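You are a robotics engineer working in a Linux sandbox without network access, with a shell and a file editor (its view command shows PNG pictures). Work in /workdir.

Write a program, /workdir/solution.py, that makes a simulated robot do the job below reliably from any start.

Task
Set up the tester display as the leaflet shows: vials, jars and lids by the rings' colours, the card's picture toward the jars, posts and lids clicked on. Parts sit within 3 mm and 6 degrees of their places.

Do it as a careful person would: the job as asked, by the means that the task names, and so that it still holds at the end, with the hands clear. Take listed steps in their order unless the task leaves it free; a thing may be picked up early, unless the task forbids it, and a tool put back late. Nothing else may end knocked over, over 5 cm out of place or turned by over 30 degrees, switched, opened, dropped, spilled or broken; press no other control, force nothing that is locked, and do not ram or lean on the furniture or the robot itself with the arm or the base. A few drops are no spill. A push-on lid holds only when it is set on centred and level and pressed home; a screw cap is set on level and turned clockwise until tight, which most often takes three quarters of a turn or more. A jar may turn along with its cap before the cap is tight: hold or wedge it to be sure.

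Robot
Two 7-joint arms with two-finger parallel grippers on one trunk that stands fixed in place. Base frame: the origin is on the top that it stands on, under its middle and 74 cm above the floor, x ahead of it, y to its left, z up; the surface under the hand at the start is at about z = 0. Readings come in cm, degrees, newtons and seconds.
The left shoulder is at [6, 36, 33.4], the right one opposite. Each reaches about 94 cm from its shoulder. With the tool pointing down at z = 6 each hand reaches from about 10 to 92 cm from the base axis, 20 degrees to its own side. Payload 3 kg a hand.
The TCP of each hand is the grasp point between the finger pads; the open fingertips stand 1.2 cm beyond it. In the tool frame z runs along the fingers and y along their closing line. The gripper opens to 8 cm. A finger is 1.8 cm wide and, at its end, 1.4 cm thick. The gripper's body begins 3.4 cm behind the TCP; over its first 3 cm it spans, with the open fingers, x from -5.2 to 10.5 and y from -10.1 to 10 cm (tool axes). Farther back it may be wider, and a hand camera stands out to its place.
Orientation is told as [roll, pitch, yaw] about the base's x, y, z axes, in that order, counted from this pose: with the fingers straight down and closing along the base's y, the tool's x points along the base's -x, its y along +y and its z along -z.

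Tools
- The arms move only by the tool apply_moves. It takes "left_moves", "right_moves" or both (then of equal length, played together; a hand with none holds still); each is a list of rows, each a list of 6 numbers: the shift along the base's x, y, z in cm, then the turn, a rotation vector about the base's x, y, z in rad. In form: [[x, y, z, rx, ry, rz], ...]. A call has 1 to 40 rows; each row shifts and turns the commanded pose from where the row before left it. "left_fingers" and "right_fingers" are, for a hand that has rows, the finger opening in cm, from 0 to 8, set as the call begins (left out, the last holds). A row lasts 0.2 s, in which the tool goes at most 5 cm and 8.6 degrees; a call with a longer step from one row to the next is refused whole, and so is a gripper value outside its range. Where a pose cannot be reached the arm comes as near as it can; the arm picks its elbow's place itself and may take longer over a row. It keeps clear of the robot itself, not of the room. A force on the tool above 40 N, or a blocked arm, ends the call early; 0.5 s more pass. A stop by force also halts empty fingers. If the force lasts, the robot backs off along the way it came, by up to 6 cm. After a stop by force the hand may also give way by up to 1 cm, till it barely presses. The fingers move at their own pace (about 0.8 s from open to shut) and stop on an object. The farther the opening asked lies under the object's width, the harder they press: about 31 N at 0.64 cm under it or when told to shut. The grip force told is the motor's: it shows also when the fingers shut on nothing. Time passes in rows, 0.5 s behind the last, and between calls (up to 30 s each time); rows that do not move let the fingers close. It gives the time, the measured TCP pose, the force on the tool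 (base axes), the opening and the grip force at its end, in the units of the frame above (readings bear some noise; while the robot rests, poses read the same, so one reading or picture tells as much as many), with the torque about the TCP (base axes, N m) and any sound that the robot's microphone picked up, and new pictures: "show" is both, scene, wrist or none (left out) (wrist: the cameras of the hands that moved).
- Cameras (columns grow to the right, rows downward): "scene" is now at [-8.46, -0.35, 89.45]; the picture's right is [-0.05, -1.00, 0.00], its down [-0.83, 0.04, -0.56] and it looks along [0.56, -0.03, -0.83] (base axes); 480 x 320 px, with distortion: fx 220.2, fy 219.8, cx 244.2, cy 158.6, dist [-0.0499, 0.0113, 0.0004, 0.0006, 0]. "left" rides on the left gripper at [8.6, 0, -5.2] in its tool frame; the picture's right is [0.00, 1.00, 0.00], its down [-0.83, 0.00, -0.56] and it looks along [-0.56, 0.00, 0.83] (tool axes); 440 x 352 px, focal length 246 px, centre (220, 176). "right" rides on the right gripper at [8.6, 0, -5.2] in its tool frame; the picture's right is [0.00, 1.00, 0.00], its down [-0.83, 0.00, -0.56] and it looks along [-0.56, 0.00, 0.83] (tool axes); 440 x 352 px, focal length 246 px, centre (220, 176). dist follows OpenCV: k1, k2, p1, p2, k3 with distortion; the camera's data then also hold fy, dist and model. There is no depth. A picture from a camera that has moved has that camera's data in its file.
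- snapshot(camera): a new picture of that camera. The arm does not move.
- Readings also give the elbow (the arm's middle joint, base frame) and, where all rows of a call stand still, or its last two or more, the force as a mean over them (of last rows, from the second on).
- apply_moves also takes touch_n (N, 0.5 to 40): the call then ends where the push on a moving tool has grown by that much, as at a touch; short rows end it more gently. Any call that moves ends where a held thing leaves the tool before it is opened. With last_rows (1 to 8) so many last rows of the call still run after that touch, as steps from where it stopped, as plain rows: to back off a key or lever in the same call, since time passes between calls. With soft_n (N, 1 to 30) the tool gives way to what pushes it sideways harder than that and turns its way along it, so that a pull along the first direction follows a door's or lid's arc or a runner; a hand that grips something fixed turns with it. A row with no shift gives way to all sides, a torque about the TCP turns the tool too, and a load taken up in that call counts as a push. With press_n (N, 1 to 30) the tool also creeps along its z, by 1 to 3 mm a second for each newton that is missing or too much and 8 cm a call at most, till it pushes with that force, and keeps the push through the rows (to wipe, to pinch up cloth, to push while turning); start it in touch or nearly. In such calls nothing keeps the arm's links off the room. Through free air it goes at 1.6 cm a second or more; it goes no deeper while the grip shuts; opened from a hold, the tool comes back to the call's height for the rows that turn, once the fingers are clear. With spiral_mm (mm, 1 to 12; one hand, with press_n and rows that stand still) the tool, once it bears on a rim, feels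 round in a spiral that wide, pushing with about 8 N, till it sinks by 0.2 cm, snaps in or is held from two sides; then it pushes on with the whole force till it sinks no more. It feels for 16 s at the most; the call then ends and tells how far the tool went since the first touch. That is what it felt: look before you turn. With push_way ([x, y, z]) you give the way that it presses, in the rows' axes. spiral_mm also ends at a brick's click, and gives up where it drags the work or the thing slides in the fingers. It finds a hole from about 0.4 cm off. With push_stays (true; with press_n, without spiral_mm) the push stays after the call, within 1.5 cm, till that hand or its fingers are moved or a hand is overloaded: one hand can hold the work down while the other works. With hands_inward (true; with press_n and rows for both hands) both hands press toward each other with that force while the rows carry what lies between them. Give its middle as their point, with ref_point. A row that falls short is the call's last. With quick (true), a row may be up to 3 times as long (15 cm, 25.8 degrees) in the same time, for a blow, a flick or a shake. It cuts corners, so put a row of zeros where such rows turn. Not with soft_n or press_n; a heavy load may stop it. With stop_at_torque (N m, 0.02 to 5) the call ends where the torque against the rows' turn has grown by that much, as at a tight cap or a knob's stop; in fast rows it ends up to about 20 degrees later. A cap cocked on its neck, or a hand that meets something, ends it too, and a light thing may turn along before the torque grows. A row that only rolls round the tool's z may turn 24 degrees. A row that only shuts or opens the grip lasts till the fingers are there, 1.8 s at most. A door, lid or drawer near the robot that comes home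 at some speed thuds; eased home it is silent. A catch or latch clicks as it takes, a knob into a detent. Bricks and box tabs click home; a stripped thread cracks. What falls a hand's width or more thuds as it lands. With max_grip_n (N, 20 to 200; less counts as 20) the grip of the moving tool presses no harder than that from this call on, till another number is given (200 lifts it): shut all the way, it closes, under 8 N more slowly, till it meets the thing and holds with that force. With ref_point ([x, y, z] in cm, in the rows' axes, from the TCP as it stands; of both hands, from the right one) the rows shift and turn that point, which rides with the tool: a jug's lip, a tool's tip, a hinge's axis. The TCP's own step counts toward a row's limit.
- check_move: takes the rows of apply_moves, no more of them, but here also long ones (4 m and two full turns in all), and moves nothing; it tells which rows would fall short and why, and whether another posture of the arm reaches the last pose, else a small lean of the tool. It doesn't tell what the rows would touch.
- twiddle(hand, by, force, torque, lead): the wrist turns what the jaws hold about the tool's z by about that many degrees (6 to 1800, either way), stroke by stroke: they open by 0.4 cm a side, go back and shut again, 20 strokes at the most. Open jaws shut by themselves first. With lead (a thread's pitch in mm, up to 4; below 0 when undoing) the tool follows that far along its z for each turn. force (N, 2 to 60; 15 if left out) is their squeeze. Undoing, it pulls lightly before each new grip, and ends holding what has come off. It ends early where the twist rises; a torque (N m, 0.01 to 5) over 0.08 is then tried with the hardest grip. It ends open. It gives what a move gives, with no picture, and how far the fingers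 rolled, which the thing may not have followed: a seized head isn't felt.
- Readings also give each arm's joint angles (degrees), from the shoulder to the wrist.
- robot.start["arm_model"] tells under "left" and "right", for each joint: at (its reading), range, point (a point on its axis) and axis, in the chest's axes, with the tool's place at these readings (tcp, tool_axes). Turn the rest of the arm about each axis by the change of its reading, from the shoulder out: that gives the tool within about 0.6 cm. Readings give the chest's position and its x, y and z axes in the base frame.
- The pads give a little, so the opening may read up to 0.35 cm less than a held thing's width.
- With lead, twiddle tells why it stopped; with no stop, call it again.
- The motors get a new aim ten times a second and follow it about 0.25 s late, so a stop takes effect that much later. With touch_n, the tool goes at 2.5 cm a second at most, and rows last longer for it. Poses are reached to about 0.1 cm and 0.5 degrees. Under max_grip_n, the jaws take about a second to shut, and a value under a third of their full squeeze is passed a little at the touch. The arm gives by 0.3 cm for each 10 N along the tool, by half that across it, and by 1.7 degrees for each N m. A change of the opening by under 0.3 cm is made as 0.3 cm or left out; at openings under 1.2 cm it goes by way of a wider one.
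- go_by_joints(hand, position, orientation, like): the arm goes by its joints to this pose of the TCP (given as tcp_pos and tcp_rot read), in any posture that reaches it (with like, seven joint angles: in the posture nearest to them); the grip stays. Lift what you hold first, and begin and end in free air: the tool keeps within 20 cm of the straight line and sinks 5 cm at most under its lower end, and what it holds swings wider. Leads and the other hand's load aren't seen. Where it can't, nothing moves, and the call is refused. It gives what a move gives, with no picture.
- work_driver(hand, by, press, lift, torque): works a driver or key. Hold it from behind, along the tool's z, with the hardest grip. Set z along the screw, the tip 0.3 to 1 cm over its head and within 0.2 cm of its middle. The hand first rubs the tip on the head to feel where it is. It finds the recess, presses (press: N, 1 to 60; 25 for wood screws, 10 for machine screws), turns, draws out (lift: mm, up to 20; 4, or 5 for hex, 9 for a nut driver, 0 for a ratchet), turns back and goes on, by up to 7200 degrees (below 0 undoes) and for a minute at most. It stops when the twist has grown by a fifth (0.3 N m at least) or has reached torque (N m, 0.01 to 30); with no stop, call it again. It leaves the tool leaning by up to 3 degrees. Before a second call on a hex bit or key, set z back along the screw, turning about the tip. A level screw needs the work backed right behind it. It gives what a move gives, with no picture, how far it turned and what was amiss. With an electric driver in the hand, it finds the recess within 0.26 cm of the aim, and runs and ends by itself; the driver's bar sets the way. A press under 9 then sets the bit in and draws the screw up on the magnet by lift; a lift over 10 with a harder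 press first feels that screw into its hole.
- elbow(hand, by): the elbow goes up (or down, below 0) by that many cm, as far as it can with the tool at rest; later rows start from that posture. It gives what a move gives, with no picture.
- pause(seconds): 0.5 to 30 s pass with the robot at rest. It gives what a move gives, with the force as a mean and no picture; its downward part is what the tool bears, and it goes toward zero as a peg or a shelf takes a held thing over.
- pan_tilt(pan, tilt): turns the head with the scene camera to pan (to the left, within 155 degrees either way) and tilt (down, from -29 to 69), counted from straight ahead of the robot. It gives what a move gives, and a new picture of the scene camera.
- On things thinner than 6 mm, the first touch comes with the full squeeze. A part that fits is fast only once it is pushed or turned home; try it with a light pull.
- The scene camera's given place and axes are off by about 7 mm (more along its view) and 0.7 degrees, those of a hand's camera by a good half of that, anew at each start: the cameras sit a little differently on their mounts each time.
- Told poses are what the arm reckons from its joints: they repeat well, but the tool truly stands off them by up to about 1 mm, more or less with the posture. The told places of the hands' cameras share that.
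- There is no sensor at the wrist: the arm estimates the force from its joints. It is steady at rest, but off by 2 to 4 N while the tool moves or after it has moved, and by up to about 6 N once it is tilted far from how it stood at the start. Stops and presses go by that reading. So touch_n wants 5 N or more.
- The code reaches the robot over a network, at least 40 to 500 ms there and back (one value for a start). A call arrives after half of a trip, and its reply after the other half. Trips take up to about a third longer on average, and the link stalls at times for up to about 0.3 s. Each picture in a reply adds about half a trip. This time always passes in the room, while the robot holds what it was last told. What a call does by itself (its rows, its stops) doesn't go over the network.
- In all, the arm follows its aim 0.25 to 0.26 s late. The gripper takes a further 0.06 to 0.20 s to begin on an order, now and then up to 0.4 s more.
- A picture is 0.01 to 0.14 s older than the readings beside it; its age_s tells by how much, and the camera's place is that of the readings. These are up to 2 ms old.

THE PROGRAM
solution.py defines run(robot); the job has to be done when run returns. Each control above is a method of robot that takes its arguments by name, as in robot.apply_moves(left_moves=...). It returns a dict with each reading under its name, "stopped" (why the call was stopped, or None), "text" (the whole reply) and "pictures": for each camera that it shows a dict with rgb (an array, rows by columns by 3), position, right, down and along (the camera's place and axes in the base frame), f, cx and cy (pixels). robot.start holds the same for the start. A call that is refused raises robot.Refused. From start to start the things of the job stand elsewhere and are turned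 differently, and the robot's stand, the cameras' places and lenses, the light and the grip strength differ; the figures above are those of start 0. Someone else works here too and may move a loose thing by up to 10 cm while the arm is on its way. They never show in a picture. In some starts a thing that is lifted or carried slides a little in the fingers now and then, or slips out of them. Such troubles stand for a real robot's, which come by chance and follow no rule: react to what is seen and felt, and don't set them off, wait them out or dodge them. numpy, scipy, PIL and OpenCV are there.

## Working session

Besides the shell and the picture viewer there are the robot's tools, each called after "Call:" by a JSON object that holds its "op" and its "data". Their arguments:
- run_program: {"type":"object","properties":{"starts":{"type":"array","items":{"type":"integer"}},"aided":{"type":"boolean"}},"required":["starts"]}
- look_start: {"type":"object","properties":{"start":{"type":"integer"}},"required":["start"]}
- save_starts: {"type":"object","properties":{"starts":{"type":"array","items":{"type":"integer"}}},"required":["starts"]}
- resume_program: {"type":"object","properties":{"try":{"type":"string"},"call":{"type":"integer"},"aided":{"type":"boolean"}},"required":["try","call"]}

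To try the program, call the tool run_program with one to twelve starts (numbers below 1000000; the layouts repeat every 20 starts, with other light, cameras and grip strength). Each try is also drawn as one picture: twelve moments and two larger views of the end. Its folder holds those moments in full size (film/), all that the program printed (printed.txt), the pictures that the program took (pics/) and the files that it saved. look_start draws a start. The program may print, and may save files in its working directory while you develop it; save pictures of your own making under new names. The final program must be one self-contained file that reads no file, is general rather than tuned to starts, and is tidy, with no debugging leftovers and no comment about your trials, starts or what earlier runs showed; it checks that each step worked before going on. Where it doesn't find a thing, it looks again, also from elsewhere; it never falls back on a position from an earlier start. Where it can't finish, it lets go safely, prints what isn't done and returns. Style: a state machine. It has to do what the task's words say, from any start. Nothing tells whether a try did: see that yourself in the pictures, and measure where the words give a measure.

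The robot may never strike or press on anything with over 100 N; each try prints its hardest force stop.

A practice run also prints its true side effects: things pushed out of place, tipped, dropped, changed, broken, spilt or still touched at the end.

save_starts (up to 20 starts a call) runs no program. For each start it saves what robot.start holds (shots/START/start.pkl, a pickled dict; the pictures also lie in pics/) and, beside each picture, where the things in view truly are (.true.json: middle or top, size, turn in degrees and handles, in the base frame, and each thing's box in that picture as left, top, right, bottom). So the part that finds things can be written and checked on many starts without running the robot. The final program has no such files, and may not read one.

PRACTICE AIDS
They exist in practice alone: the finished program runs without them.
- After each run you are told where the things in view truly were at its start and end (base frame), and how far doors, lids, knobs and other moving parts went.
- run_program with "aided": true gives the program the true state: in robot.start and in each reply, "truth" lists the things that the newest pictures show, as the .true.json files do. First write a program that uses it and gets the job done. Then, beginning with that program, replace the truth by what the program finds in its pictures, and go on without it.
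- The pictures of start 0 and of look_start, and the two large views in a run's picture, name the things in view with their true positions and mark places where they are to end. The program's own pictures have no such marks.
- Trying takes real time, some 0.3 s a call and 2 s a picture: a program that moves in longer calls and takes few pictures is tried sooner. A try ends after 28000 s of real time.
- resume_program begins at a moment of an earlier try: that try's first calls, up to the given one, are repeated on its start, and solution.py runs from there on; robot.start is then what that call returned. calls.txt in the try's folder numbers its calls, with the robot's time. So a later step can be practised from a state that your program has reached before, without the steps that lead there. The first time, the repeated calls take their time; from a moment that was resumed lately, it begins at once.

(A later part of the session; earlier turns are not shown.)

View /workdir/runs/054_start134/film.png

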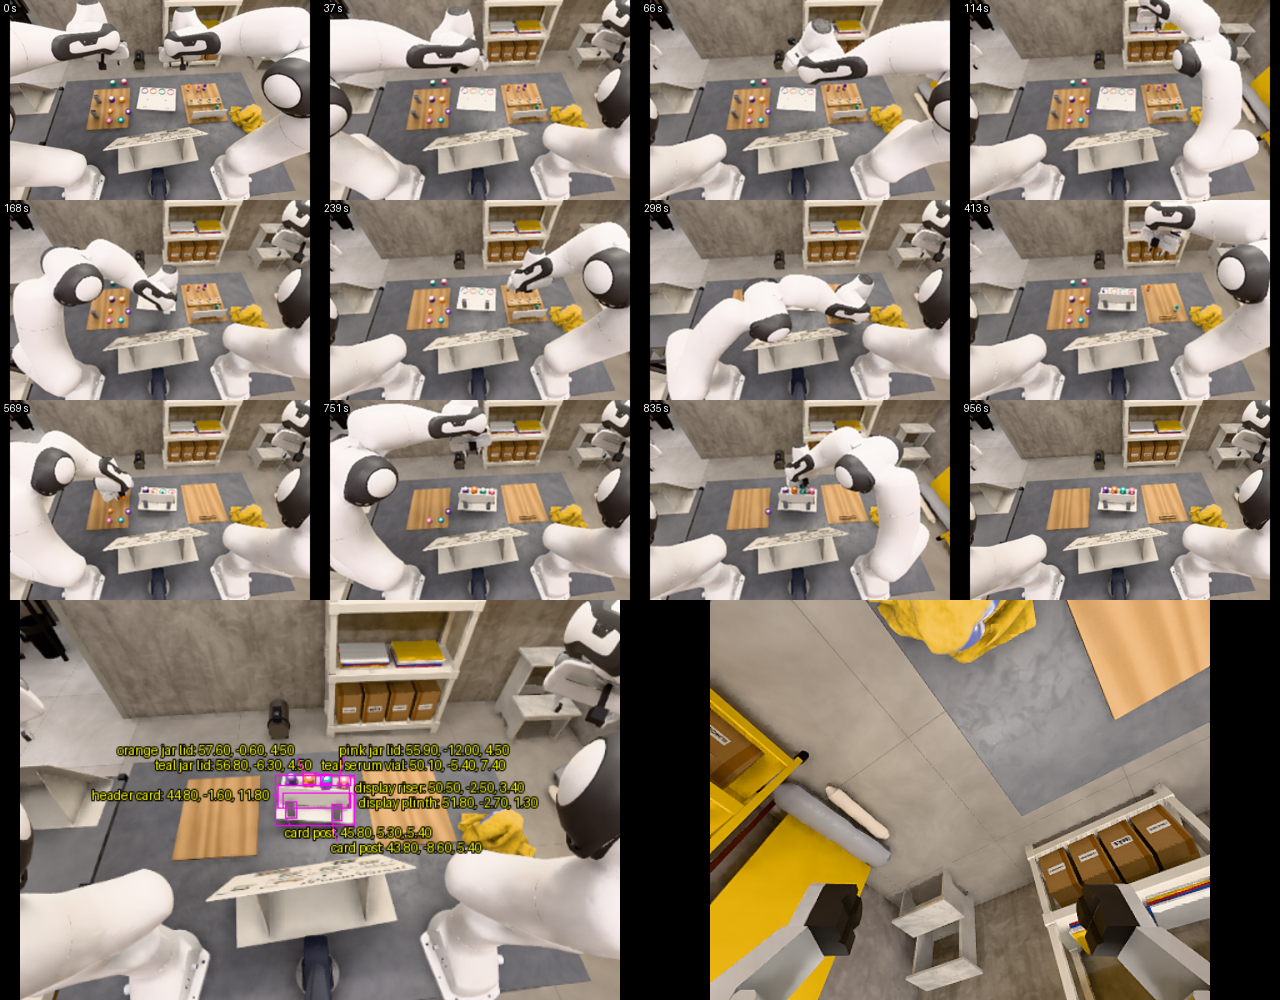

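Call:
{"op": "run_program", "data": {"starts": [136,137,138,139,140,141,142,143,144,145,146,147]}}

```text
start 136: the program ran to its end; ended at 858 s after 458 calls; force stops 0; side effects: none; picture: runs/055_start136/film.png
truly, at the start (base frame, cm): display plinth middle [51.3, -2.7, 1.3], turned 171.0 degrees; display riser middle [66.5, -33.7, 2.3], turned 97.0 degrees; header card middle [36.2, -32.5, 4.8], turned 90.0 degrees; pink serum vial middle [56.3, -31.5, 3.8], turned 82.0 degrees; pink cream jar middle [67.5, 23.9, 1.6], turned 57.0 degrees; teal serum vial middle [48.5, -36.9, 3.8], turned 176.0 degrees; teal cream jar middle [59.0, 25.9, 2.2], turned 91.0 degrees; orange serum vial middle [55.0, -27.1, 3.8], turned 113.0 degrees; orange cream jar middle [52.1, 18.6, 2.2], turned 91.0 degrees; purple serum vial middle [58.0, -35.3, 3.8], turned 90.0 degrees; purple cream jar middle [52.0, 25.8, 2.2], turned 91.0 degrees; card post middle [40.9, 33.4, 4.6], turned 91.0 degrees; card post middle [51.9, 33.6, 4.6], turned 91.0 degrees; pink jar lid middle [38.0, 25.6, 1.3], turned 91.0 degrees; teal jar lid middle [38.1, 18.4, 1.3], turned 91.0 degrees; orange jar lid middle [45.0, 25.7, 1.3], turned 91.0 degrees
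truly, at the end (base frame, cm): display plinth middle [51.2, -2.7, 1.3], turned 170.0 degrees; display riser middle [51.0, -4.1, 3.4], turned 170.0 degrees; header card middle [50.0, -9.7, 11.8], turned 170.0 degrees; pink serum vial middle [59.6, -5.5, 7.4], turned 142.0 degrees; pink cream jar middle [60.7, 1.2, 3.0], turned 55.0 degrees; teal serum vial middle [53.9, -4.6, 7.4], turned -151.0 degrees; teal cream jar middle [54.9, 2.2, 3.0], turned 61.0 degrees; orange serum vial middle [48.1, -3.5, 7.4], turned 113.0 degrees; orange cream jar middle [49.3, 3.2, 3.0], turned 73.0 degrees; purple serum vial middle [42.4, -2.6, 7.4], turned 135.0 degrees; purple cream jar middle [43.6, 4.2, 3.0], turned 60.0 degrees; card post middle [56.8, -10.9, 5.4], turned 170.0 degrees; card post middle [43.1, -8.5, 5.4], turned -10.0 degrees; pink jar lid middle [60.7, 1.2, 4.5], turned 65.0 degrees; teal jar lid middle [54.9, 2.2, 4.5], turned 76.0 degrees; orange jar lid middle [49.3, 3.2, 4.5], turned 136.0 degrees
post: set
post: set
riser: set
card: set
orange vial: set
pink vial: set
purple vial: set
teal vial: set
purple jar: set
grasp (orange jar): the left hand was stopped: stopped in row 4 (left hand): the held thing left the tool; the commanded pose is now the measured one
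orange jar: set
pink jar: set
teal jar: set
purple lid: set
orange lid: set
pink lid: set
teal lid: set
The display is set up.

start 137: the program ran to its end; ended at 943 s after 477 calls; force stops 0; side effects: none; picture: runs/055_start137/film.png
truly, at the start (base frame, cm): display plinth middle [55.1, 8.3, 1.3], turned -8.0 degrees; display riser middle [46.5, -17.8, 2.6], turned 124.0 degrees; header card middle [36.2, -27.5, 4.8], turned 90.0 degrees; pink serum vial middle [57.3, -25.5, 3.8], turned -42.0 degrees; pink cream jar middle [67.9, 23.7, 1.6], turned -110.0 degrees; teal serum vial middle [61.9, -43.3, 1.1], turned 3.0 degrees; teal cream jar middle [67.8, 31.1, 1.6], turned 21.0 degrees; orange serum vial middle [66.5, -19.4, 3.2], turned 60.0 degrees; orange cream jar middle [51.8, 25.8, 2.2], turned 91.0 degrees; purple serum vial middle [61.7, -29.2, 3.8], turned -72.0 degrees; purple cream jar middle [51.7, 33.0, 2.2], turned 91.0 degrees; card post middle [40.6, 40.6, 4.6], turned 91.0 degrees; card post middle [51.6, 40.8, 4.6], turned 91.0 degrees; pink jar lid middle [37.7, 32.7, 1.3], turned 91.0 degrees; teal jar lid middle [37.0, 26.5, 1.3], turned 124.0 degrees; orange jar lid middle [44.5, 33.9, 1.3], turned -70.0 degrees
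truly, at the end (base frame, cm): display plinth middle [55.1, 8.2, 1.3], turned -8.0 degrees; display riser middle [55.4, 9.6, 3.4], turned -8.0 degrees; header card middle [56.3, 15.2, 11.8], turned -8.0 degrees; pink serum vial middle [46.7, 10.8, 7.4], turned -27.0 degrees; pink cream jar middle [45.7, 4.1, 3.0], turned -19.0 degrees; teal serum vial middle [52.5, 10.0, 7.4], turned 128.0 degrees; teal cream jar middle [51.5, 3.2, 3.0], turned 23.0 degrees; orange serum vial middle [58.2, 9.1, 7.4], turned 90.0 degrees; orange cream jar middle [57.2, 2.3, 3.0], turned 177.0 degrees; purple serum vial middle [64.0, 8.2, 7.4], turned -72.0 degrees; purple cream jar middle [63.0, 1.5, 3.0], turned -29.0 degrees; card post middle [63.1, 14.3, 5.4], turned -8.0 degrees; card post middle [49.2, 16.3, 5.4], turned 172.0 degrees; pink jar lid middle [45.7, 4.1, 4.5], turned 46.0 degrees; teal jar lid middle [51.5, 3.2, 4.5], turned 63.0 degrees; orange jar lid middle [57.2, 2.3, 4.5], turned -103.0 degrees
post: set
post: set
riser: set
card: set
teal vial: set
purple vial: set
pink vial: set
orange vial: set
approach (purple jar): it is not where it was
purple jar: set
pink jar: set
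teal jar: set
orange jar: set
insert (teal lid): it stands on the rim of its seat
teal lid: set
pink lid: set
purple lid: set
orange lid: set
The display is set up.

start 138: the program ran to its end; ended at 840 s after 449 calls; force stops 0; side effects: none; picture: runs/055_start138/film.png
truly, at the start (base frame, cm): display plinth middle [47.1, 5.9, 1.3], turned -48.0 degrees; display riser middle [58.6, -18.2, 2.6], turned 111.0 degrees; header card middle [55.7, -32.7, 4.8], turned 135.0 degrees; pink serum vial middle [70.0, -14.6, 3.8], turned 102.0 degrees; pink cream jar middle [34.8, 23.2, 2.2], turned 122.0 degrees; teal serum vial middle [83.1, -19.6, 3.2], turned 59.0 degrees; teal cream jar middle [33.8, 34.6, 1.6], turned -66.0 degrees; orange serum vial middle [64.8, -10.3, 3.8], turned 155.0 degrees; orange cream jar middle [29.3, 15.9, 2.2], turned 135.0 degrees; purple serum vial middle [81.0, -14.7, 3.2], turned 34.0 degrees; purple cream jar middle [22.4, 20.7, 2.2], turned 40.0 degrees; card post middle [11.0, 18.7, 4.6], turned 135.0 degrees; card post middle [18.7, 26.5, 4.6], turned 135.0 degrees; pink jar lid middle [14.4, 11.1, 1.3], turned 135.0 degrees; teal jar lid middle [19.4, 6.0, 1.3], turned 135.0 degrees; orange jar lid middle [19.3, 16.1, 1.3], turned 135.0 degrees
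truly, at the end (base frame, cm): display plinth middle [47.1, 5.9, 1.3], turned -48.0 degrees; display riser middle [48.1, 6.8, 3.4], turned 132.0 degrees; header card middle [52.3, 10.7, 11.8], turned -48.0 degrees; pink serum vial middle [42.3, 13.2, 7.4], turned 132.0 degrees; pink cream jar middle [37.1, 8.7, 3.0], turned 93.0 degrees; teal serum vial middle [46.2, 8.9, 7.4], turned 89.0 degrees; teal cream jar middle [41.1, 4.3, 3.0], turned -76.0 degrees; orange serum vial middle [50.1, 4.6, 7.4], turned 170.0 degrees; orange cream jar middle [45.0, 0.1, 3.0], turned 110.0 degrees; purple serum vial middle [53.9, 0.3, 7.4], turned 34.0 degrees; card post middle [57.0, 5.5, 5.4], turned 133.0 degrees; card post middle [47.6, 15.9, 5.4], turned 133.0 degrees; pink jar lid middle [37.1, 8.7, 4.5], turned -14.0 degrees; teal jar lid middle [41.1, 4.3, 4.5], turned 103.0 degrees; orange jar lid middle [45.0, 0.1, 4.5], turned 135.0 degrees; purple jar lid middle [48.9, -4.2, 4.5], turned 14.0 degrees
post: set
post: set
riser: set
card: set
orange vial: set
pink vial: set
purple vial: set
teal vial: set
purple jar: set
pink jar: set
orange jar: set
teal jar: set
purple lid: set
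teal lid: set
orange lid: set
pink lid: set
The display is set up.

start 139: the program ran to its end; ended at 1054 s after 481 calls; force stops 0; side effects: none; picture: runs/055_start139/film.png
truly, at the start (base frame, cm): display plinth middle [53.3, -7.2, 1.3], turned 154.0 degrees; display riser middle [47.1, -33.7, 2.6], turned 104.0 degrees; header card middle [36.2, -37.5, 4.8], turned 90.0 degrees; pink serum vial middle [61.1, -34.6, 3.8], turned -166.0 degrees; pink cream jar middle [68.8, 17.3, 1.6], turned 66.0 degrees; teal serum vial middle [66.8, -50.2, 1.1], turned -95.0 degrees; teal cream jar middle [61.1, 22.9, 2.2], turned -18.0 degrees; orange serum vial middle [62.4, -30.1, 3.8], turned -5.0 degrees; orange cream jar middle [52.0, 15.5, 2.2], turned 90.0 degrees; purple serum vial middle [60.1, -42.0, 3.8], turned 133.0 degrees; purple cream jar middle [52.0, 22.7, 2.2], turned 90.0 degrees; card post middle [41.0, 30.5, 4.6], turned 90.0 degrees; card post middle [52.0, 30.5, 4.6], turned 90.0 degrees; pink jar lid middle [38.0, 22.7, 1.3], turned 90.0 degrees; teal jar lid middle [38.0, 15.5, 1.3], turned 90.0 degrees; orange jar lid middle [45.0, 22.7, 1.3], turned 90.0 degrees
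truly, at the end (base frame, cm): display plinth middle [53.3, -7.2, 1.3], turned 155.0 degrees; display riser middle [52.8, -8.5, 3.4], turned -26.0 degrees; header card middle [50.3, -13.6, 11.8], turned 155.0 degrees; pink serum vial middle [60.7, -12.3, 7.4], turned -76.0 degrees; pink cream jar middle [63.6, -6.0, 3.0], turned 51.0 degrees; teal serum vial middle [55.4, -9.8, 7.4], turned -159.0 degrees; teal cream jar middle [58.2, -3.5, 3.0], turned -43.0 degrees; orange serum vial middle [50.2, -7.2, 7.4], turned 55.0 degrees; orange cream jar middle [53.1, -1.0, 3.0], turned 60.0 degrees; purple serum vial middle [45.0, -4.7, 7.4], turned -152.0 degrees; purple cream jar middle [47.9, 1.5, 3.0], turned 62.0 degrees; card post middle [44.0, -10.6, 5.4], turned 155.0 degrees; card post middle [56.6, -16.6, 5.4], turned -26.0 degrees; pink jar lid middle [63.6, -6.0, 4.5], turned 60.0 degrees; teal jar lid middle [58.2, -3.5, 4.5], turned 120.0 degrees; orange jar lid middle [53.1, -1.0, 4.5], turned 95.0 degrees
post: set
post: set
riser: set
card: set
teal vial: set
pink vial: set
purple vial: set
orange vial: set
purple jar: set
teal jar: set
pink jar: set
orange jar: set
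purple lid: set
carry (orange lid): the left hand was stopped: stopped in row 3 (left hand): the held thing left the tool; the commanded pose is now the measured one
teal lid: set
pink lid: set
orange lid: set
The display is set up.

start 140: the program ran to its end; ended at 1096 s after 529 calls; force stops 0; side effects: none; picture: runs/055_start140/film.png
truly, at the start (base frame, cm): display plinth middle [55.2, -2.2, 1.3], turned -70.0 degrees; display riser middle [48.0, -27.7, 2.6], turned 134.0 degrees; header card middle [36.2, -32.5, 4.8], turned 90.0 degrees; pink serum vial middle [67.5, -27.8, 3.2], turned 174.0 degrees; pink cream jar middle [68.4, 22.5, 1.6], turned -172.0 degrees; teal serum vial middle [58.1, -44.6, 3.8], turned -179.0 degrees; teal cream jar middle [61.7, 28.4, 2.2], turned -111.0 degrees; orange serum vial middle [67.3, -22.2, 1.1], turned 96.0 degrees; orange cream jar middle [52.0, 20.5, 2.2], turned 90.0 degrees; purple serum vial middle [67.0, -34.3, 3.2], turned -44.0 degrees; purple cream jar middle [52.0, 27.7, 2.2], turned 90.0 degrees; card post middle [41.0, 35.5, 4.6], turned 90.0 degrees; card post middle [52.0, 35.5, 4.6], turned 90.0 degrees; pink jar lid middle [38.0, 27.7, 1.3], turned 90.0 degrees; teal jar lid middle [38.0, 20.5, 1.3], turned 90.0 degrees; orange jar lid middle [45.0, 27.7, 1.3], turned 90.0 degrees
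truly, at the end (base frame, cm): display plinth middle [55.2, -2.2, 1.3], turned -70.0 degrees; display riser middle [56.5, -1.7, 3.4], turned 110.0 degrees; header card middle [61.9, 0.2, 11.8], turned -70.0 degrees; pink serum vial middle [53.5, 6.6, 7.4], turned 162.0 degrees; pink cream jar middle [47.1, 4.1, 3.0], turned 158.0 degrees; teal serum vial middle [55.5, 1.0, 7.4], turned -135.0 degrees; teal cream jar middle [49.1, -1.3, 3.0], turned -140.0 degrees; orange serum vial middle [57.4, -4.4, 7.4], turned 79.0 degrees; orange cream jar middle [51.1, -6.9, 3.0], turned 60.0 degrees; purple serum vial middle [59.3, -9.9, 7.4], turned -44.0 degrees; purple cream jar middle [53.1, -12.2, 3.0], turned -165.0 degrees; card post middle [59.5, 6.8, 5.4], turned 110.0 degrees; card post middle [64.3, -6.3, 5.4], turned -70.0 degrees; pink jar lid middle [47.1, 4.1, 4.5], turned 76.0 degrees; teal jar lid middle [49.1, -1.3, 4.5], turned 75.0 degrees; orange jar lid middle [51.1, -6.9, 4.5], turned 60.0 degrees
carry (post): the left hand was stopped: stopped in row 4 (left hand): the held thing left the tool; the commanded pose is now the measured one
post: set
post: set
riser: set
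card: set
teal vial: set
purple vial: set
pink vial: set
orange vial: set
orange jar: set
grasp (teal jar): the left hand was stopped: stopped in row 4 (left hand): the held thing left the tool; the commanded pose is now the measured one
teal jar: set
pink jar: set
purple jar: set
purple lid: set
pink lid: set
teal lid: set
orange lid: set
The display is set up.

start 141: the program ran to its end; ended at 946 s after 464 calls; force stops 0; side effects: none; picture: runs/055_start141/film.png
truly, at the start (base frame, cm): display plinth middle [53.6, -4.3, 1.3], turned 157.0 degrees; display riser middle [47.6, -29.9, 2.6], turned 122.0 degrees; header card middle [36.2, -32.5, 4.8], turned 90.0 degrees; pink serum vial middle [58.0, -29.7, 3.8], turned 90.0 degrees; pink cream jar middle [59.0, 20.5, 2.2], turned 90.0 degrees; teal serum vial middle [66.0, -40.9, 3.2], turned -92.0 degrees; teal cream jar middle [67.0, 18.6, 1.6], turned 165.0 degrees; orange serum vial middle [66.5, -23.7, 3.2], turned 60.0 degrees; orange cream jar middle [52.0, 20.5, 2.2], turned 90.0 degrees; purple serum vial middle [67.0, -35.9, 3.2], turned 108.0 degrees; purple cream jar middle [52.0, 27.7, 2.2], turned 90.0 degrees; card post middle [41.0, 35.5, 4.6], turned 90.0 degrees; card post middle [52.0, 35.5, 4.6], turned 90.0 degrees; pink jar lid middle [38.0, 27.7, 1.3], turned 90.0 degrees; teal jar lid middle [38.0, 20.5, 1.3], turned 90.0 degrees; orange jar lid middle [44.0, 25.9, 1.3], turned -104.0 degrees
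truly, at the end (base frame, cm): display plinth middle [53.6, -4.3, 1.3], turned 157.0 degrees; display riser middle [53.1, -5.6, 3.4], turned 157.0 degrees; header card middle [50.8, -10.9, 11.8], turned 157.0 degrees; pink serum vial middle [61.2, -9.0, 7.4], turned 104.0 degrees; pink cream jar middle [63.8, -2.6, 3.0], turned 75.0 degrees; teal serum vial middle [55.8, -6.7, 7.4], turned -32.0 degrees; teal cream jar middle [58.4, -0.4, 3.0], turned 150.0 degrees; orange serum vial middle [50.5, -4.4, 7.4], turned 105.0 degrees; orange cream jar middle [53.1, 1.8, 3.0], turned 75.0 degrees; purple serum vial middle [45.1, -2.1, 7.4], turned -117.0 degrees; purple cream jar middle [47.8, 4.1, 3.0], turned 59.0 degrees; card post middle [44.4, -8.1, 5.4], turned 157.0 degrees; card post middle [57.3, -13.6, 5.4], turned 157.0 degrees; pink jar lid middle [63.8, -2.6, 4.5], turned 60.0 degrees; teal jar lid middle [58.4, -0.4, 4.5], turned 120.0 degrees; orange jar lid middle [53.1, 1.8, 4.5], turned 166.0 degrees
post: set
post: set
riser: set
card: set
pink vial: set
purple vial: set
orange vial: set
teal vial: set
purple jar: set
orange jar: set
pink jar: set
teal jar: set
purple lid: set
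approach (orange lid): it is not where it was
pink lid: set
orange lid: set
teal lid: set
The display is set up.

start 142: the program ran to its end; ended at 890 s after 452 calls; force stops 0; side effects: none; picture: runs/055_start142/film.png
truly, at the start (base frame, cm): display plinth middle [51.3, 3.3, 1.3], turned -107.0 degrees; display riser middle [46.5, -27.5, 2.6], turned 90.0 degrees; header card middle [36.2, -27.5, 4.8], turned 90.0 degrees; pink serum vial middle [59.1, -27.3, 3.8], turned 7.0 degrees; pink cream jar middle [67.6, 32.8, 1.6], turned 168.0 degrees; teal serum vial middle [66.7, -33.4, 1.1], turned -91.0 degrees; teal cream jar middle [59.0, 32.7, 2.2], turned 90.0 degrees; orange serum vial middle [67.6, -17.1, 3.2], turned 137.0 degrees; orange cream jar middle [52.0, 25.5, 2.2], turned 90.0 degrees; purple serum vial middle [65.4, -26.3, 3.2], turned 68.0 degrees; purple cream jar middle [52.0, 32.7, 2.2], turned 90.0 degrees; card post middle [41.0, 40.5, 4.6], turned 90.0 degrees; card post middle [52.0, 40.5, 4.6], turned 90.0 degrees; pink jar lid middle [38.0, 32.7, 1.3], turned 90.0 degrees; teal jar lid middle [38.0, 25.5, 1.3], turned 90.0 degrees; orange jar lid middle [45.0, 32.7, 1.3], turned 90.0 degrees
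truly, at the end (base frame, cm): display plinth middle [51.3, 3.3, 1.3], turned -107.0 degrees; display riser middle [52.6, 2.9, 3.4], turned -107.0 degrees; header card middle [58.1, 1.2, 11.8], turned -107.0 degrees; pink serum vial middle [55.0, 11.2, 7.4], turned 37.0 degrees; pink cream jar middle [48.6, 13.2, 3.0], turned 138.0 degrees; teal serum vial middle [53.4, 5.7, 7.4], turned -162.0 degrees; teal cream jar middle [46.8, 7.7, 3.0], turned 61.0 degrees; orange serum vial middle [51.7, 0.1, 7.4], turned 152.0 degrees; orange cream jar middle [45.3, 2.1, 3.0], turned 62.0 degrees; purple serum vial middle [50.0, -5.4, 7.4], turned 98.0 degrees; purple cream jar middle [43.6, -3.5, 3.0], turned 45.0 degrees; card post middle [60.1, 8.0, 5.4], turned 73.0 degrees; card post middle [56.1, -5.4, 5.4], turned 73.0 degrees; pink jar lid middle [48.6, 13.2, 4.5], turned 75.0 degrees; teal jar lid middle [46.8, 7.7, 4.5], turned -45.0 degrees; orange jar lid middle [45.3, 2.1, 4.5], turned 60.0 degrees
post: set
post: set
riser: set
card: set
teal vial: set
pink vial: set
purple vial: set
orange vial: set
orange jar: set
purple jar: set
teal jar: set
pink jar: set
purple lid: set
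pink lid: set
orange lid: set
teal lid: set
The display is set up.

start 143: the program ran to its end; ended at 449 s after 197 calls; force stops 0; side effects: none; picture: runs/055_start143/film.png
truly, at the start (base frame, cm): display plinth middle [54.0, -6.2, 1.3], turned 177.0 degrees; display riser middle [49.1, -42.2, 2.6], turned 21.0 degrees; header card middle [35.8, -35.0, 4.8], turned 89.0 degrees; pink serum vial middle [65.7, -32.9, 3.2], turned 168.0 degrees; pink cream jar middle [58.8, 13.0, 2.2], turned 125.0 degrees; teal serum vial middle [67.4, -48.5, 3.2], turned 119.0 degrees; teal cream jar middle [67.2, 25.3, 1.6], turned -176.0 degrees; orange serum vial middle [54.2, -29.6, 3.8], turned 10.0 degrees; orange cream jar middle [51.4, 13.3, 2.2], turned -147.0 degrees; purple serum vial middle [66.1, -42.4, 3.2], turned -77.0 degrees; purple cream jar middle [52.0, 22.7, 2.2], turned 90.0 degrees; card post middle [41.0, 30.5, 4.6], turned 90.0 degrees; card post middle [52.0, 30.5, 4.6], turned 90.0 degrees; pink jar lid middle [38.0, 22.7, 1.3], turned 90.0 degrees; teal jar lid middle [38.0, 15.5, 1.3], turned 90.0 degrees; orange jar lid middle [45.0, 22.7, 1.3], turned 90.0 degrees
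truly, at the end (base frame, cm): display plinth middle [54.0, -6.2, 1.3], turned 177.0 degrees; display riser middle [49.1, -42.2, 2.6], turned 21.0 degrees; header card middle [35.8, -35.0, 4.8], turned 89.0 degrees; pink serum vial middle [65.7, -32.9, 3.2], turned 168.0 degrees; pink cream jar middle [58.8, 13.0, 2.2], turned 125.0 degrees; teal serum vial middle [67.4, -48.5, 3.2], turned 119.0 degrees; teal cream jar middle [67.2, 25.3, 1.6], turned -176.0 degrees; orange serum vial middle [54.2, -29.6, 3.8], turned 10.0 degrees; orange cream jar middle [51.4, 13.3, 2.2], turned -147.0 degrees; purple serum vial middle [66.1, -42.4, 3.2], turned -77.0 degrees; purple cream jar middle [52.0, 22.7, 2.2], turned 90.0 degrees; card post middle [51.6, -10.7, 2.7], turned -112.0 degrees; card post middle [60.7, -13.7, 5.4], turned 177.0 degrees; pink jar lid middle [38.0, 22.7, 1.3], turned 90.0 degrees; teal jar lid middle [38.0, 15.5, 1.3], turned 90.0 degrees; orange jar lid middle [45.0, 22.7, 1.3], turned 90.0 degrees
post: set
carry (post): the right hand was stopped: stopped in row 15 (right hand): the held thing left the tool; the commanded pose is now the measured one
find_stopover (post): no grip is free and in reach
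find_stopover (post): no grip is free and in reach
find_stopover (post): no grip is free and in reach
find_stopover (post): no grip is free and in reach
find_stopover (post): no grip is free and in reach
find_stopover (post): no grip is free and in reach
find_stopover (post): no grip is free and in reach
find_stopover (post): no grip is free and in reach
find_stopover (post): no grip is free and in reach
Not done: post, riser, card, pink vial, teal vial, orange vial, purple vial, pink jar, teal jar, orange jar, purple jar, pink lid, teal lid, orange lid, purple lid

start 144: the program ran to its end; ended at 857 s after 451 calls; force stops 0; side effects: none; picture: runs/055_start144/film.png
truly, at the start (base frame, cm): display plinth middle [54.3, -6.2, 1.3], turned 170.0 degrees; display riser middle [48.9, -32.8, 2.6], turned -99.0 degrees; header card middle [35.8, -38.0, 4.8], turned 92.0 degrees; pink serum vial middle [67.3, -27.6, 3.2], turned 4.0 degrees; pink cream jar middle [67.6, 11.1, 1.6], turned -6.0 degrees; teal serum vial middle [54.3, -48.0, 3.8], turned 68.0 degrees; teal cream jar middle [64.5, 21.8, 1.9], turned -22.0 degrees; orange serum vial middle [58.3, -28.5, 3.8], turned -167.0 degrees; orange cream jar middle [52.0, 15.5, 2.2], turned 90.0 degrees; purple serum vial middle [66.6, -43.5, 1.1], turned -90.0 degrees; purple cream jar middle [52.0, 22.7, 2.2], turned 90.0 degrees; card post middle [41.0, 30.5, 4.6], turned 90.0 degrees; card post middle [52.0, 30.5, 4.6], turned 90.0 degrees; pink jar lid middle [38.0, 22.7, 1.3], turned 90.0 degrees; teal jar lid middle [38.8, 14.6, 1.3], turned 178.0 degrees; orange jar lid middle [45.0, 22.7, 1.3], turned 90.0 degrees
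truly, at the end (base frame, cm): display plinth middle [54.3, -6.2, 1.3], turned 170.0 degrees; display riser middle [54.1, -7.6, 3.4], turned -10.0 degrees; header card middle [52.9, -13.2, 11.8], turned 170.0 degrees; pink serum vial middle [62.6, -9.1, 7.4], turned 34.0 degrees; pink cream jar middle [63.9, -2.4, 3.0], turned -7.0 degrees; teal serum vial middle [57.0, -8.1, 7.4], turned 112.0 degrees; teal cream jar middle [58.1, -1.3, 3.0], turned -97.0 degrees; orange serum vial middle [51.2, -7.0, 7.4], turned 147.0 degrees; orange cream jar middle [52.3, -0.3, 3.0], turned 83.0 degrees; purple serum vial middle [45.5, -6.0, 7.4], turned -93.0 degrees; purple cream jar middle [46.7, 0.7, 3.0], turned 61.0 degrees; card post middle [59.9, -14.4, 5.4], turned -10.0 degrees; card post middle [46.2, -12.0, 5.4], turned 169.0 degrees; pink jar lid middle [63.9, -2.4, 4.5], turned 59.0 degrees; teal jar lid middle [58.1, -1.3, 4.5], turned -168.0 degrees; orange jar lid middle [52.3, -0.3, 4.5], turned 76.0 degrees
post: set
post: set
riser: set
card: set
purple vial: set
pink vial: set
orange vial: set
teal vial: set
purple jar: set
orange jar: set
pink jar: set
teal jar: set
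purple lid: set
teal lid: set
orange lid: set
pink lid: set
The display is set up.

start 145: the program ran to its end; ended at 857 s after 443 calls; force stops 0; side effects: none; picture: runs/055_start145/film.png
truly, at the start (base frame, cm): display plinth middle [49.4, 10.5, 1.3], turned 176.0 degrees; display riser middle [65.5, -15.6, 2.4], turned -100.0 degrees; header card middle [36.2, -22.5, 4.8], turned 90.0 degrees; pink serum vial middle [53.6, -21.1, 3.8], turned 64.0 degrees; pink cream jar middle [67.1, 35.5, 1.6], turned 4.0 degrees; teal serum vial middle [52.7, -30.4, 3.8], turned 130.0 degrees; teal cream jar middle [60.8, 38.6, 2.2], turned 43.0 degrees; orange serum vial middle [54.1, -14.2, 3.8], turned 113.0 degrees; orange cream jar middle [52.0, 30.5, 2.2], turned 90.0 degrees; purple serum vial middle [58.0, -25.3, 3.8], turned 90.0 degrees; purple cream jar middle [52.0, 37.7, 2.2], turned 90.0 degrees; card post middle [41.0, 45.5, 4.6], turned 90.0 degrees; card post middle [52.0, 45.5, 4.6], turned 90.0 degrees; pink jar lid middle [38.0, 37.7, 1.3], turned 90.0 degrees; teal jar lid middle [38.0, 30.5, 1.3], turned 90.0 degrees; orange jar lid middle [45.0, 37.7, 1.3], turned 90.0 degrees
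truly, at the end (base frame, cm): display plinth middle [49.4, 10.5, 1.3], turned 176.0 degrees; display riser middle [49.3, 9.1, 3.4], turned 176.0 degrees; header card middle [48.9, 3.4, 11.8], turned 176.0 degrees; pink serum vial middle [58.0, 8.5, 7.4], turned 154.0 degrees; pink cream jar middle [58.4, 15.3, 3.0], turned -11.0 degrees; teal serum vial middle [52.2, 9.0, 7.4], turned 115.0 degrees; teal cream jar middle [52.6, 15.8, 3.0], turned 14.0 degrees; orange serum vial middle [46.4, 9.4, 7.4], turned 143.0 degrees; orange cream jar middle [46.9, 16.1, 3.0], turned 60.0 degrees; purple serum vial middle [40.6, 9.8, 7.4], turned 105.0 degrees; purple cream jar middle [41.1, 16.5, 3.0], turned 60.0 degrees; card post middle [41.9, 3.9, 5.4], turned 176.0 degrees; card post middle [55.8, 2.9, 5.4], turned -4.0 degrees; pink jar lid middle [58.4, 15.3, 4.5], turned 150.0 degrees; teal jar lid middle [52.6, 15.8, 4.5], turned 92.0 degrees; orange jar lid middle [46.9, 16.1, 4.5], turned 120.0 degrees
post: set
post: set
riser: set
card: set
pink vial: set
orange vial: set
purple vial: set
teal vial: set
orange jar: set
pink jar: set
purple jar: set
teal jar: set
orange lid: set
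purple lid: set
pink lid: set
teal lid: set
The display is set up.

start 146: the program ran to its end; ended at 836 s after 461 calls; force stops 0; side effects: none; picture: runs/055_start146/film.png
truly, at the start (base frame, cm): display plinth middle [55.5, 8.9, 1.3], turned 166.0 degrees; display riser middle [46.5, -22.5, 2.6], turned 90.0 degrees; header card middle [36.2, -22.5, 4.8], turned 90.0 degrees; pink serum vial middle [54.1, -20.8, 3.8], turned -142.0 degrees; pink cream jar middle [58.8, 30.9, 2.2], turned -173.0 degrees; teal serum vial middle [62.1, -27.1, 3.8], turned 103.0 degrees; teal cream jar middle [68.4, 35.5, 1.6], turned 37.0 degrees; orange serum vial middle [54.4, -12.6, 3.8], turned -8.0 degrees; orange cream jar middle [52.7, 31.2, 2.2], turned 93.0 degrees; purple serum vial middle [58.0, -25.3, 3.8], turned 90.0 degrees; purple cream jar middle [52.4, 38.4, 2.2], turned 93.0 degrees; card post middle [40.9, 45.6, 4.6], turned 93.0 degrees; card post middle [51.9, 46.2, 4.6], turned 93.0 degrees; pink jar lid middle [38.4, 37.6, 1.3], turned 93.0 degrees; teal jar lid middle [38.8, 30.4, 1.3], turned 93.0 degrees; orange jar lid middle [45.4, 38.0, 1.3], turned 93.0 degrees
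truly, at the end (base frame, cm): display plinth middle [55.4, 9.0, 1.3], turned 165.0 degrees; display riser middle [55.0, 7.6, 3.4], turned -15.0 degrees; header card middle [53.7, 2.1, 11.8], turned 165.0 degrees; pink serum vial middle [63.5, 5.5, 7.4], turned -97.0 degrees; pink cream jar middle [65.2, 12.0, 3.0], turned 171.0 degrees; teal serum vial middle [57.8, 7.0, 7.4], turned 151.0 degrees; teal cream jar middle [59.6, 13.5, 3.0], turned 22.0 degrees; orange serum vial middle [52.3, 8.4, 7.4], turned 22.0 degrees; orange cream jar middle [54.0, 15.0, 3.0], turned 50.0 degrees; purple serum vial middle [46.6, 9.9, 7.4], turned 90.0 degrees; purple cream jar middle [48.3, 16.5, 3.0], turned 63.0 degrees; card post middle [46.8, 3.9, 5.4], turned 165.0 degrees; card post middle [60.4, 0.3, 5.4], turned 165.0 degrees; pink jar lid middle [65.2, 12.0, 4.5], turned 138.0 degrees; teal jar lid middle [59.6, 13.5, 4.5], turned 78.0 degrees; orange jar lid middle [54.0, 15.0, 4.5], turned 138.0 degrees
post: set
post: set
riser: set
card: set
pink vial: set
orange vial: set
purple vial: set
teal vial: set
orange jar: set
purple jar: set
pink jar: set
teal jar: set
purple lid: set
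orange lid: set
pink lid: set
teal lid: set
The display is set up.

start 147: the program ran to its end; ended at 775 s after 438 calls; force stops 0; side effects: none; picture: runs/055_start147/film.png
truly, at the start (base frame, cm): display plinth middle [52.7, 0.0, 1.3], turned -167.0 degrees; display riser middle [42.6, -34.5, 2.6], turned -84.0 degrees; header card middle [36.2, -32.5, 4.8], turned 90.0 degrees; pink serum vial middle [53.8, -28.5, 3.8], turned 37.0 degrees; pink cream jar middle [68.5, 16.4, 1.6], turned 53.0 degrees; teal serum vial middle [67.5, -35.6, 3.2], turned 11.0 degrees; teal cream jar middle [59.0, 27.7, 2.2], turned 90.0 degrees; orange serum vial middle [58.5, -26.4, 3.8], turned -74.0 degrees; orange cream jar middle [52.0, 20.5, 2.2], turned 90.0 degrees; purple serum vial middle [54.5, -34.7, 3.8], turned -103.0 degrees; purple cream jar middle [50.0, 28.2, 2.2], turned 39.0 degrees; card post middle [41.0, 35.5, 4.6], turned 90.0 degrees; card post middle [52.0, 35.5, 4.6], turned 90.0 degrees; pink jar lid middle [38.0, 27.7, 1.3], turned 90.0 degrees; teal jar lid middle [38.0, 20.5, 1.3], turned 90.0 degrees; orange jar lid middle [43.7, 27.8, 1.3], turned -13.0 degrees
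truly, at the end (base frame, cm): display plinth middle [52.7, 0.0, 1.3], turned -167.0 degrees; display riser middle [53.0, -1.3, 3.4], turned 13.0 degrees; header card middle [54.4, -6.9, 11.8], turned -167.0 degrees; pink serum vial middle [61.5, 0.7, 7.4], turned -21.0 degrees; pink cream jar middle [60.0, 7.3, 3.0], turned 39.0 degrees; teal serum vial middle [55.8, -0.6, 7.4], turned 34.0 degrees; teal cream jar middle [54.2, 6.0, 3.0], turned 61.0 degrees; orange serum vial middle [50.2, -1.9, 7.4], turned -89.0 degrees; orange cream jar middle [48.6, 4.7, 3.0], turned 76.0 degrees; purple serum vial middle [44.6, -3.4, 7.4], turned -72.0 degrees; purple cream jar middle [43.0, 3.3, 3.0], turned 10.0 degrees; card post middle [47.5, -8.5, 5.4], turned 13.0 degrees; card post middle [61.1, -5.3, 5.4], turned 13.0 degrees; pink jar lid middle [60.0, 7.3, 4.5], turned 60.0 degrees; teal jar lid middle [54.2, 6.0, 4.5], turned 146.0 degrees; orange jar lid middle [48.6, 4.7, 4.5], turned 61.0 degrees
post: set
post: set
riser: set
card: set
purple vial: set
pink vial: set
orange vial: set
teal vial: set
orange jar: set
purple jar: set
teal jar: set
pink jar: set
purple lid: set
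pink lid: set
orange lid: set
teal lid: set
The display is set up.
```

```bash
cd /workdir && cat > tmp/chk055.py <<'EOF'
import numpy as np
# plinth, riser, card, posts(x,y,yaw), vials(p,t,o,pu), jars or lids(p,t,o,pu)
D={
136:((51.2,-2.7,170),(51,-4.1,170),(50,-9.7,170),[(56.8,-10.9,170),(43.1,-8.5,-10)],[(59.6,-5.5),(53.9,-4.6),(48.1,-3.5),(42.4,-2.6)],[(60.7,1.2),(54.9,2.2),(49.3,3.2),(43.6,4.2)]),
137:((55.1,8.2,-8),(55.4,9.6,-8),(56.3,15.2,-8),[(63.1,14.3,-8),(49.2,16.3,172)],[(46.7,10.8),(52.5,10),(58.2,9.1),(64,8.2)],[(45.7,4.1),(51.5,3.2),(57.2,2.3),(63,1.5)]),
138:((47.1,5.9,-48),(48.1,6.8,132),(52.3,10.7,-48),[(57,5.5,133),(47.6,15.9,133)],[(42.3,13.2),(46.2,8.9),(50.1,4.6),(53.9,.3)],[(37.1,8.7),(41.1,4.3),(45,.1),(48.9,-4.2)]),
139:((53.3,-7.2,155),(52.8,-8.5,-26),(50.3,-13.6,155),[(44,-10.6,155),(56.6,-16.6,-26)],[(60.7,-12.3),(55.4,-9.8),(50.2,-7.2),(45,-4.7)],[(63.6,-6),(58.2,-3.5),(53.1,-1),(47.9,1.5)]),
140:((55.2,-2.2,-70),(56.5,-1.7,110),(61.9,.2,-70),[(59.5,6.8,110),(64.3,-6.3,-70)],[(53.5,6.6),(55.5,1),(57.4,-4.4),(59.3,-9.9)],[(47.1,4.1),(49.1,-1.3),(51.1,-6.9),(53.1,-12.2)]),
141:((53.6,-4.3,157),(53.1,-5.6,157),(50.8,-10.9,157),[(44.4,-8.1,157),(57.3,-13.6,157)],[(61.2,-9),(55.8,-6.7),(50.5,-4.4),(45.1,-2.1)],[(63.8,-2.6),(58.4,-.4),(53.1,1.8),(47.8,4.1)]),
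142:((51.3,3.3,-107),(52.6,2.9,-107),(58.1,1.2,-107),[(60.1,8,73),(56.1,-5.4,73)],[(55,11.2),(53.4,5.7),(51.7,.1),(50,-5.4)],[(48.6,13.2),(46.8,7.7),(45.3,2.1),(43.6,-3.5)]),
144:((54.3,-6.2,170),(54.1,-7.6,-10),(52.9,-13.2,170),[(59.9,-14.4,-10),(46.2,-12,169)],[(62.6,-9.1),(57,-8.1),(51.2,-7),(45.5,-6)],[(63.9,-2.4),(58.1,-1.3),(52.3,-.3),(46.7,.7)]),
145:((49.4,10.5,176),(49.3,9.1,176),(48.9,3.4,176),[(41.9,3.9,176),(55.8,2.9,-4)],[(58,8.5),(52.2,9),(46.4,9.4),(40.6,9.8)],[(58.4,15.3),(52.6,15.8),(46.9,16.1),(41.1,16.5)]),
146:((55.4,9,165),(55,7.6,-15),(53.7,2.1,165),[(46.8,3.9,165),(60.4,.3,165)],[(63.5,5.5),(57.8,7),(52.3,8.4),(46.6,9.9)],[(65.2,12),(59.6,13.5),(54,15),(48.3,16.5)]),
147:((52.7,0,-167),(53,-1.3,13),(54.4,-6.9,-167),[(47.5,-8.5,13),(61.1,-5.3,13)],[(61.5,.7),(55.8,-.6),(50.2,-1.9),(44.6,-3.4)],[(60,7.3),(54.2,6),(48.6,4.7),(43,3.3)])}
C=(-8.7,-2.9,2.9,8.7)
for s,(P,R,K,posts,V,J) in D.items():
    a=np.radians(P[2]); M=np.array([[np.cos(a),-np.sin(a)],[np.sin(a),np.cos(a)]]); loc=lambda p:M.T@(np.array(p[:2])-P[:2])
    e=lambda p,q:np.linalg.norm(loc(p)-q)
    half=lambda p:abs((p[2]-P[2]+90)%180-90)
    print(s,'riser %.2f card %.2f (turn %.1f) posts %.2f vials %.2f jars %.2f  other turns %.0f'%(e(R,(0,1.4)),e(K,(0,7.1)),(K[2]-P[2]+180)%360-180,max(min(e(p,(x,7.1)) for x in(-7,7)) for p in posts),max(e(p,(x,1.4)) for p,x in zip(V,C)),max(e(p,(x,-5.5)) for p,x in zip(J,C)),max(half(p) for p in posts+[R])))
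EOF
python3 tmp/chk055.py; ls dev; cat dev/build.sh; wc -l dev/*.py; cat runs/055_start143/calls.txt | sed -n 60,200p | awk '{printf "%s | ", $0} END {print ""}'; ls runs/055_start143/pics | tail -70 | grep png | tr '\n' ' '
```

```text
136 riser 0.05 card 0.03 (turn 0.0) posts 0.06 vials 0.12 jars 0.11  other turns 0
137 riser 0.11 card 0.21 (turn 0.0) posts 0.10 vials 0.20 jars 0.14  other turns 0
138 riser 0.05 card 0.09 (turn 0.0) posts 0.10 vials 0.10 jars 0.09  other turns 1
139 riser 0.10 card 0.03 (turn 0.0) posts 0.09 vials 0.20 jars 0.17  other turns 1
140 riser 0.03 card 0.04 (turn 0.0) posts 0.06 vials 0.19 jars 0.12  other turns 0
141 riser 0.05 card 0.07 (turn 0.0) posts 0.04 vials 0.14 jars 0.10  other turns 0
142 riser 0.04 card 0.03 (turn 0.0) posts 0.09 vials 0.18 jars 0.14  other turns 0
144 riser 0.05 card 0.17 (turn 0.0) posts 0.06 vials 0.09 jars 0.13  other turns 1
145 riser 0.00 card 0.02 (turn 0.0) posts 0.09 vials 0.10 jars 0.10  other turns 0
146 riser 0.06 card 0.14 (turn 0.0) posts 0.08 vials 0.12 jars 0.14  other turns 0
147 riser 0.07 card 0.10 (turn 0.0) posts 0.05 vials 0.12 jars 0.10  other turns 0
build.sh
col.py
d1.py
d10.py
d11.py
d12.py
d13.py
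d14.py
d15.py
d2.py
d3.py
d4.py
d5.py
d6.py
d7.py
d8.py
d9.py
e.py
e1.py
e10.py
e11.py
e12.py
e13.py
e2.py
e3.py
e4.py
e5.py
e6.py
e7.py
e8.py
e9.py
ed.py
inner.py
ins.py
lg.sh
lib.py
meas0.py
meas1.py
meas2.py
mkset.py
mont.py
moved.py
p1_geom.py
p2_parts.py
p3_vision.py
p4_arm.py
p5_world.py
p6_plan.py
p7_job.py
s_align.py
s_held.py
set2.py
sim_plan.py
t.py
t1.py
t104.py
t2.py
t3.py
t4.py
t5.py
t6.py
t_box.py
t_card.py
t_feat.py
t_fit.py
t_lying.py
t_parts.py
t_post.py
t_post2.py
t_post3.py
t_post4.py
t_post5.py
t_riser.py
t_riser2.py
t_scene.py
tail.py
tcard2.py
tcol.py
tune.py
xlib.py
#!/bin/bash
# usage: build.sh [final] [extra python line]
cd /workdir
if [ "$1" = final ]; then cat dev/p[0-9]_*.py > solution.py; else cat dev/p[0-9]_*.py dev/tail.py > solution.py; echo "$1" >> solution.py; fi
python3 -m pyflakes solution.py 2>/dev/null | head; python3 -c "import ast;ast.parse(open('solution.py').read())"; wc -l solution.py
     9 dev/col.py
    15 dev/d1.py
    18 dev/d10.py
    16 dev/d11.py
    13 dev/d12.py
    12 dev/d13.py
     6 dev/d14.py
     8 dev/d15.py
     9 dev/d2.py
    10 dev/d3.py
    19 dev/d4.py
     7 dev/d5.py
    17 dev/d6.py
     5 dev/d7.py
    12 dev/d8.py
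     8 dev/d9.py
    24 dev/e.py
    20 dev/e1.py
    10 dev/e10.py
    13 dev/e11.py
     8 dev/e12.py
    33 dev/e13.py
    34 dev/e2.py
    28 dev/e3.py
    44 dev/e4.py
    31 dev/e5.py
    35 dev/e6.py
    12 dev/e7.py
     8 dev/e8.py
    21 dev/e9.py
     7 dev/ed.py
    36 dev/inner.py
    17 dev/ins.py
    91 dev/lib.py
    48 dev/meas0.py
    74 dev/meas1.py
    26 dev/meas2.py
    21 dev/mkset.py
    19 dev/mont.py
    14 dev/moved.py
   253 dev/p1_geom.py
   106 dev/p2_parts.py
   422 dev/p3_vision.py
   214 dev/p4_arm.py
   369 dev/p5_world.py
   246 dev/p6_plan.py
   576 dev/p7_job.py
    15 dev/s_align.py
    11 dev/s_held.py
    23 dev/set2.py
    41 dev/sim_plan.py
     9 dev/t.py
    16 dev/t1.py
    25 dev/t104.py
    10 dev/t2.py
    14 dev/t3.py
    36 dev/t4.py
    32 dev/t5.py
    14 dev/t6.py
    11 dev/t_box.py
    30 dev/t_card.py
     8 dev/t_feat.py
    18 dev/t_fit.py
    26 dev/t_lying.py
    29 dev/t_parts.py
    23 dev/t_post.py
    35 dev/t_post2.py
    22 dev/t_post3.py
    24 dev/t_post4.py
    22 dev/t_post5.py
    28 dev/t_riser.py
    21 dev/t_riser2.py
    20 dev/t_scene.py
   169 dev/tail.py
    33 dev/tcard2.py
    28 dev/tcol.py
    33 dev/tune.py
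    49 dev/xlib.py
  3919 total
60 119.0 s apply_moves | 61 119.1 s snapshot | 62 120.2 s apply_moves | 63 121.8 s go_by_joints | 64 123.3 s apply_moves | 65 123.4 s snapshot | 66 125.5 s apply_moves | 67 125.5 s snapshot | 68 128.3 s apply_moves | 69 129.5 s apply_moves | 70 130.9 s apply_moves | 71 131.9 s apply_moves | 72 135.5 s apply_moves | 73 135.6 s snapshot | 74 138.1 s apply_moves | 75 138.2 s snapshot | 76 139.8 s apply_moves | 77 139.9 s snapshot | 78 140.9 s apply_moves | 79 141.7 s apply_moves | 80 143.6 s apply_moves | 81 145.4 s apply_moves | 82 147.2 s apply_moves | 83 148.9 s apply_moves | 84 150.3 s apply_moves | 85 151.3 s apply_moves | 86 152.8 s apply_moves | 87 152.9 s snapshot | 88 154.8 s apply_moves | 89 157.9 s go_by_joints | 90 161.5 s go_by_joints | 91 162.9 s apply_moves | 92 162.9 s snapshot | 93 164.9 s apply_moves | 94 164.9 s snapshot | 95 167.6 s apply_moves | 96 168.6 s apply_moves | 97 169.8 s apply_moves | 98 170.9 s apply_moves | 99 174.5 s apply_moves | 100 175.2 s apply_moves | 101 176.2 s apply_moves | 102 178.8 s apply_moves | 103 182.5 s go_by_joints | 104 183.5 s apply_moves | 105 183.5 s snapshot | 106 186.4 s apply_moves | 107 189.1 s go_by_joints | 108 192.1 s go_by_joints | 109 193.4 s apply_moves | 110 193.5 s snapshot | 111 196.3 s apply_moves | 112 199.3 s go_by_joints | 113 202.2 s go_by_joints | 114 203.2 s apply_moves | 115 203.2 s snapshot | 116 219.3 s apply_moves | 117 220.5 s apply_moves | 118 222.7 s go_by_joints | 119 224.1 s apply_moves | 120 224.1 s snapshot | 121 226.7 s apply_moves | 122 228.5 s go_by_joints | 123 229.5 s apply_moves | 124 229.5 s snapshot | 125 237.4 s apply_moves | 126 238.6 s apply_moves | 127 241.9 s go_by_joints | 128 244.9 s go_by_joints | 129 246.3 s apply_moves | 130 246.3 s snapshot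 | 131 248.7 s apply_moves | 132 251.5 s go_by_joints | 133 256.4 s go_by_joints | 134 257.4 s apply_moves | 135 257.4 s snapshot | 136 270.5 s apply_moves | 137 271.7 s apply_moves | 138 275.1 s go_by_joints | 139 276.5 s apply_moves | 140 276.6 s snapshot | 141 279.0 s apply_moves | 142 281.4 s go_by_joints | 143 284.5 s go_by_joints | 144 285.6 s apply_moves | 145 285.6 s snapshot | 146 302.6 s apply_moves | 147 303.8 s apply_moves | 148 305.2 s go_by_joints | 149 306.6 s apply_moves | 150 306.7 s snapshot | 151 309.1 s apply_moves | 152 312.0 s go_by_joints | 153 314.8 s go_by_joints | 154 315.7 s apply_moves | 155 315.8 s snapshot | 156 319.5 s apply_moves | 157 320.7 s apply_moves | 158 323.8 s go_by_joints | 159 325.2 s apply_moves | 160 325.3 s snapshot | 161 327.6 s apply_moves | 162 329.6 s go_by_joints | 163 330.6 s apply_moves | 164 330.7 s snapshot | 165 345.7 s apply_moves | 166 346.8 s apply_moves | 167 350.0 s go_by_joints | 168 353.5 s go_by_joints | 169 355.7 s apply_moves | 170 355.7 s snapshot | 171 358.3 s apply_moves | 172 361.2 s go_by_joints | 173 364.2 s go_by_joints | 174 365.2 s apply_moves | 175 365.2 s snapshot | 176 382.8 s apply_moves | 177 383.9 s apply_moves | 178 385.8 s go_by_joints | 179 387.1 s apply_moves | 180 387.2 s snapshot | 181 389.8 s apply_moves | 182 393.1 s go_by_joints | 183 394.1 s apply_moves | 184 394.1 s snapshot | 185 409.0 s apply_moves | 186 410.2 s apply_moves | 187 415.3 s go_by_joints | 188 418.1 s go_by_joints | 189 419.5 s apply_moves | 190 419.5 s snapshot | 191 422.2 s apply_moves | 192 423.5 s go_by_joints | 193 424.5 s apply_moves | 194 424.6 s snapshot | 195 445.2 s apply_moves | 196 446.4 s apply_moves | 197 449.3 s go_by_joints | 
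042_right.png 047_right.png 051_scene.png 054_left.png 061_right.png 066_right.png 073_left.png 077_left.png 082_left.png 084_left.png 092_left.png 094_left.png 096_left.png 108_left.png 114_right.png 116_right.png 129_right.png 135_left.png 140_right.png 146_right.png 150_right.png 157_left.png 163_right.png 169_right.png 175_left.png 181_left.png 186_right.png 192_right.png 196_right.png 203_left.png 209_right.png 215_right.png 219_right.png 226_left.png 230_left.png 
```

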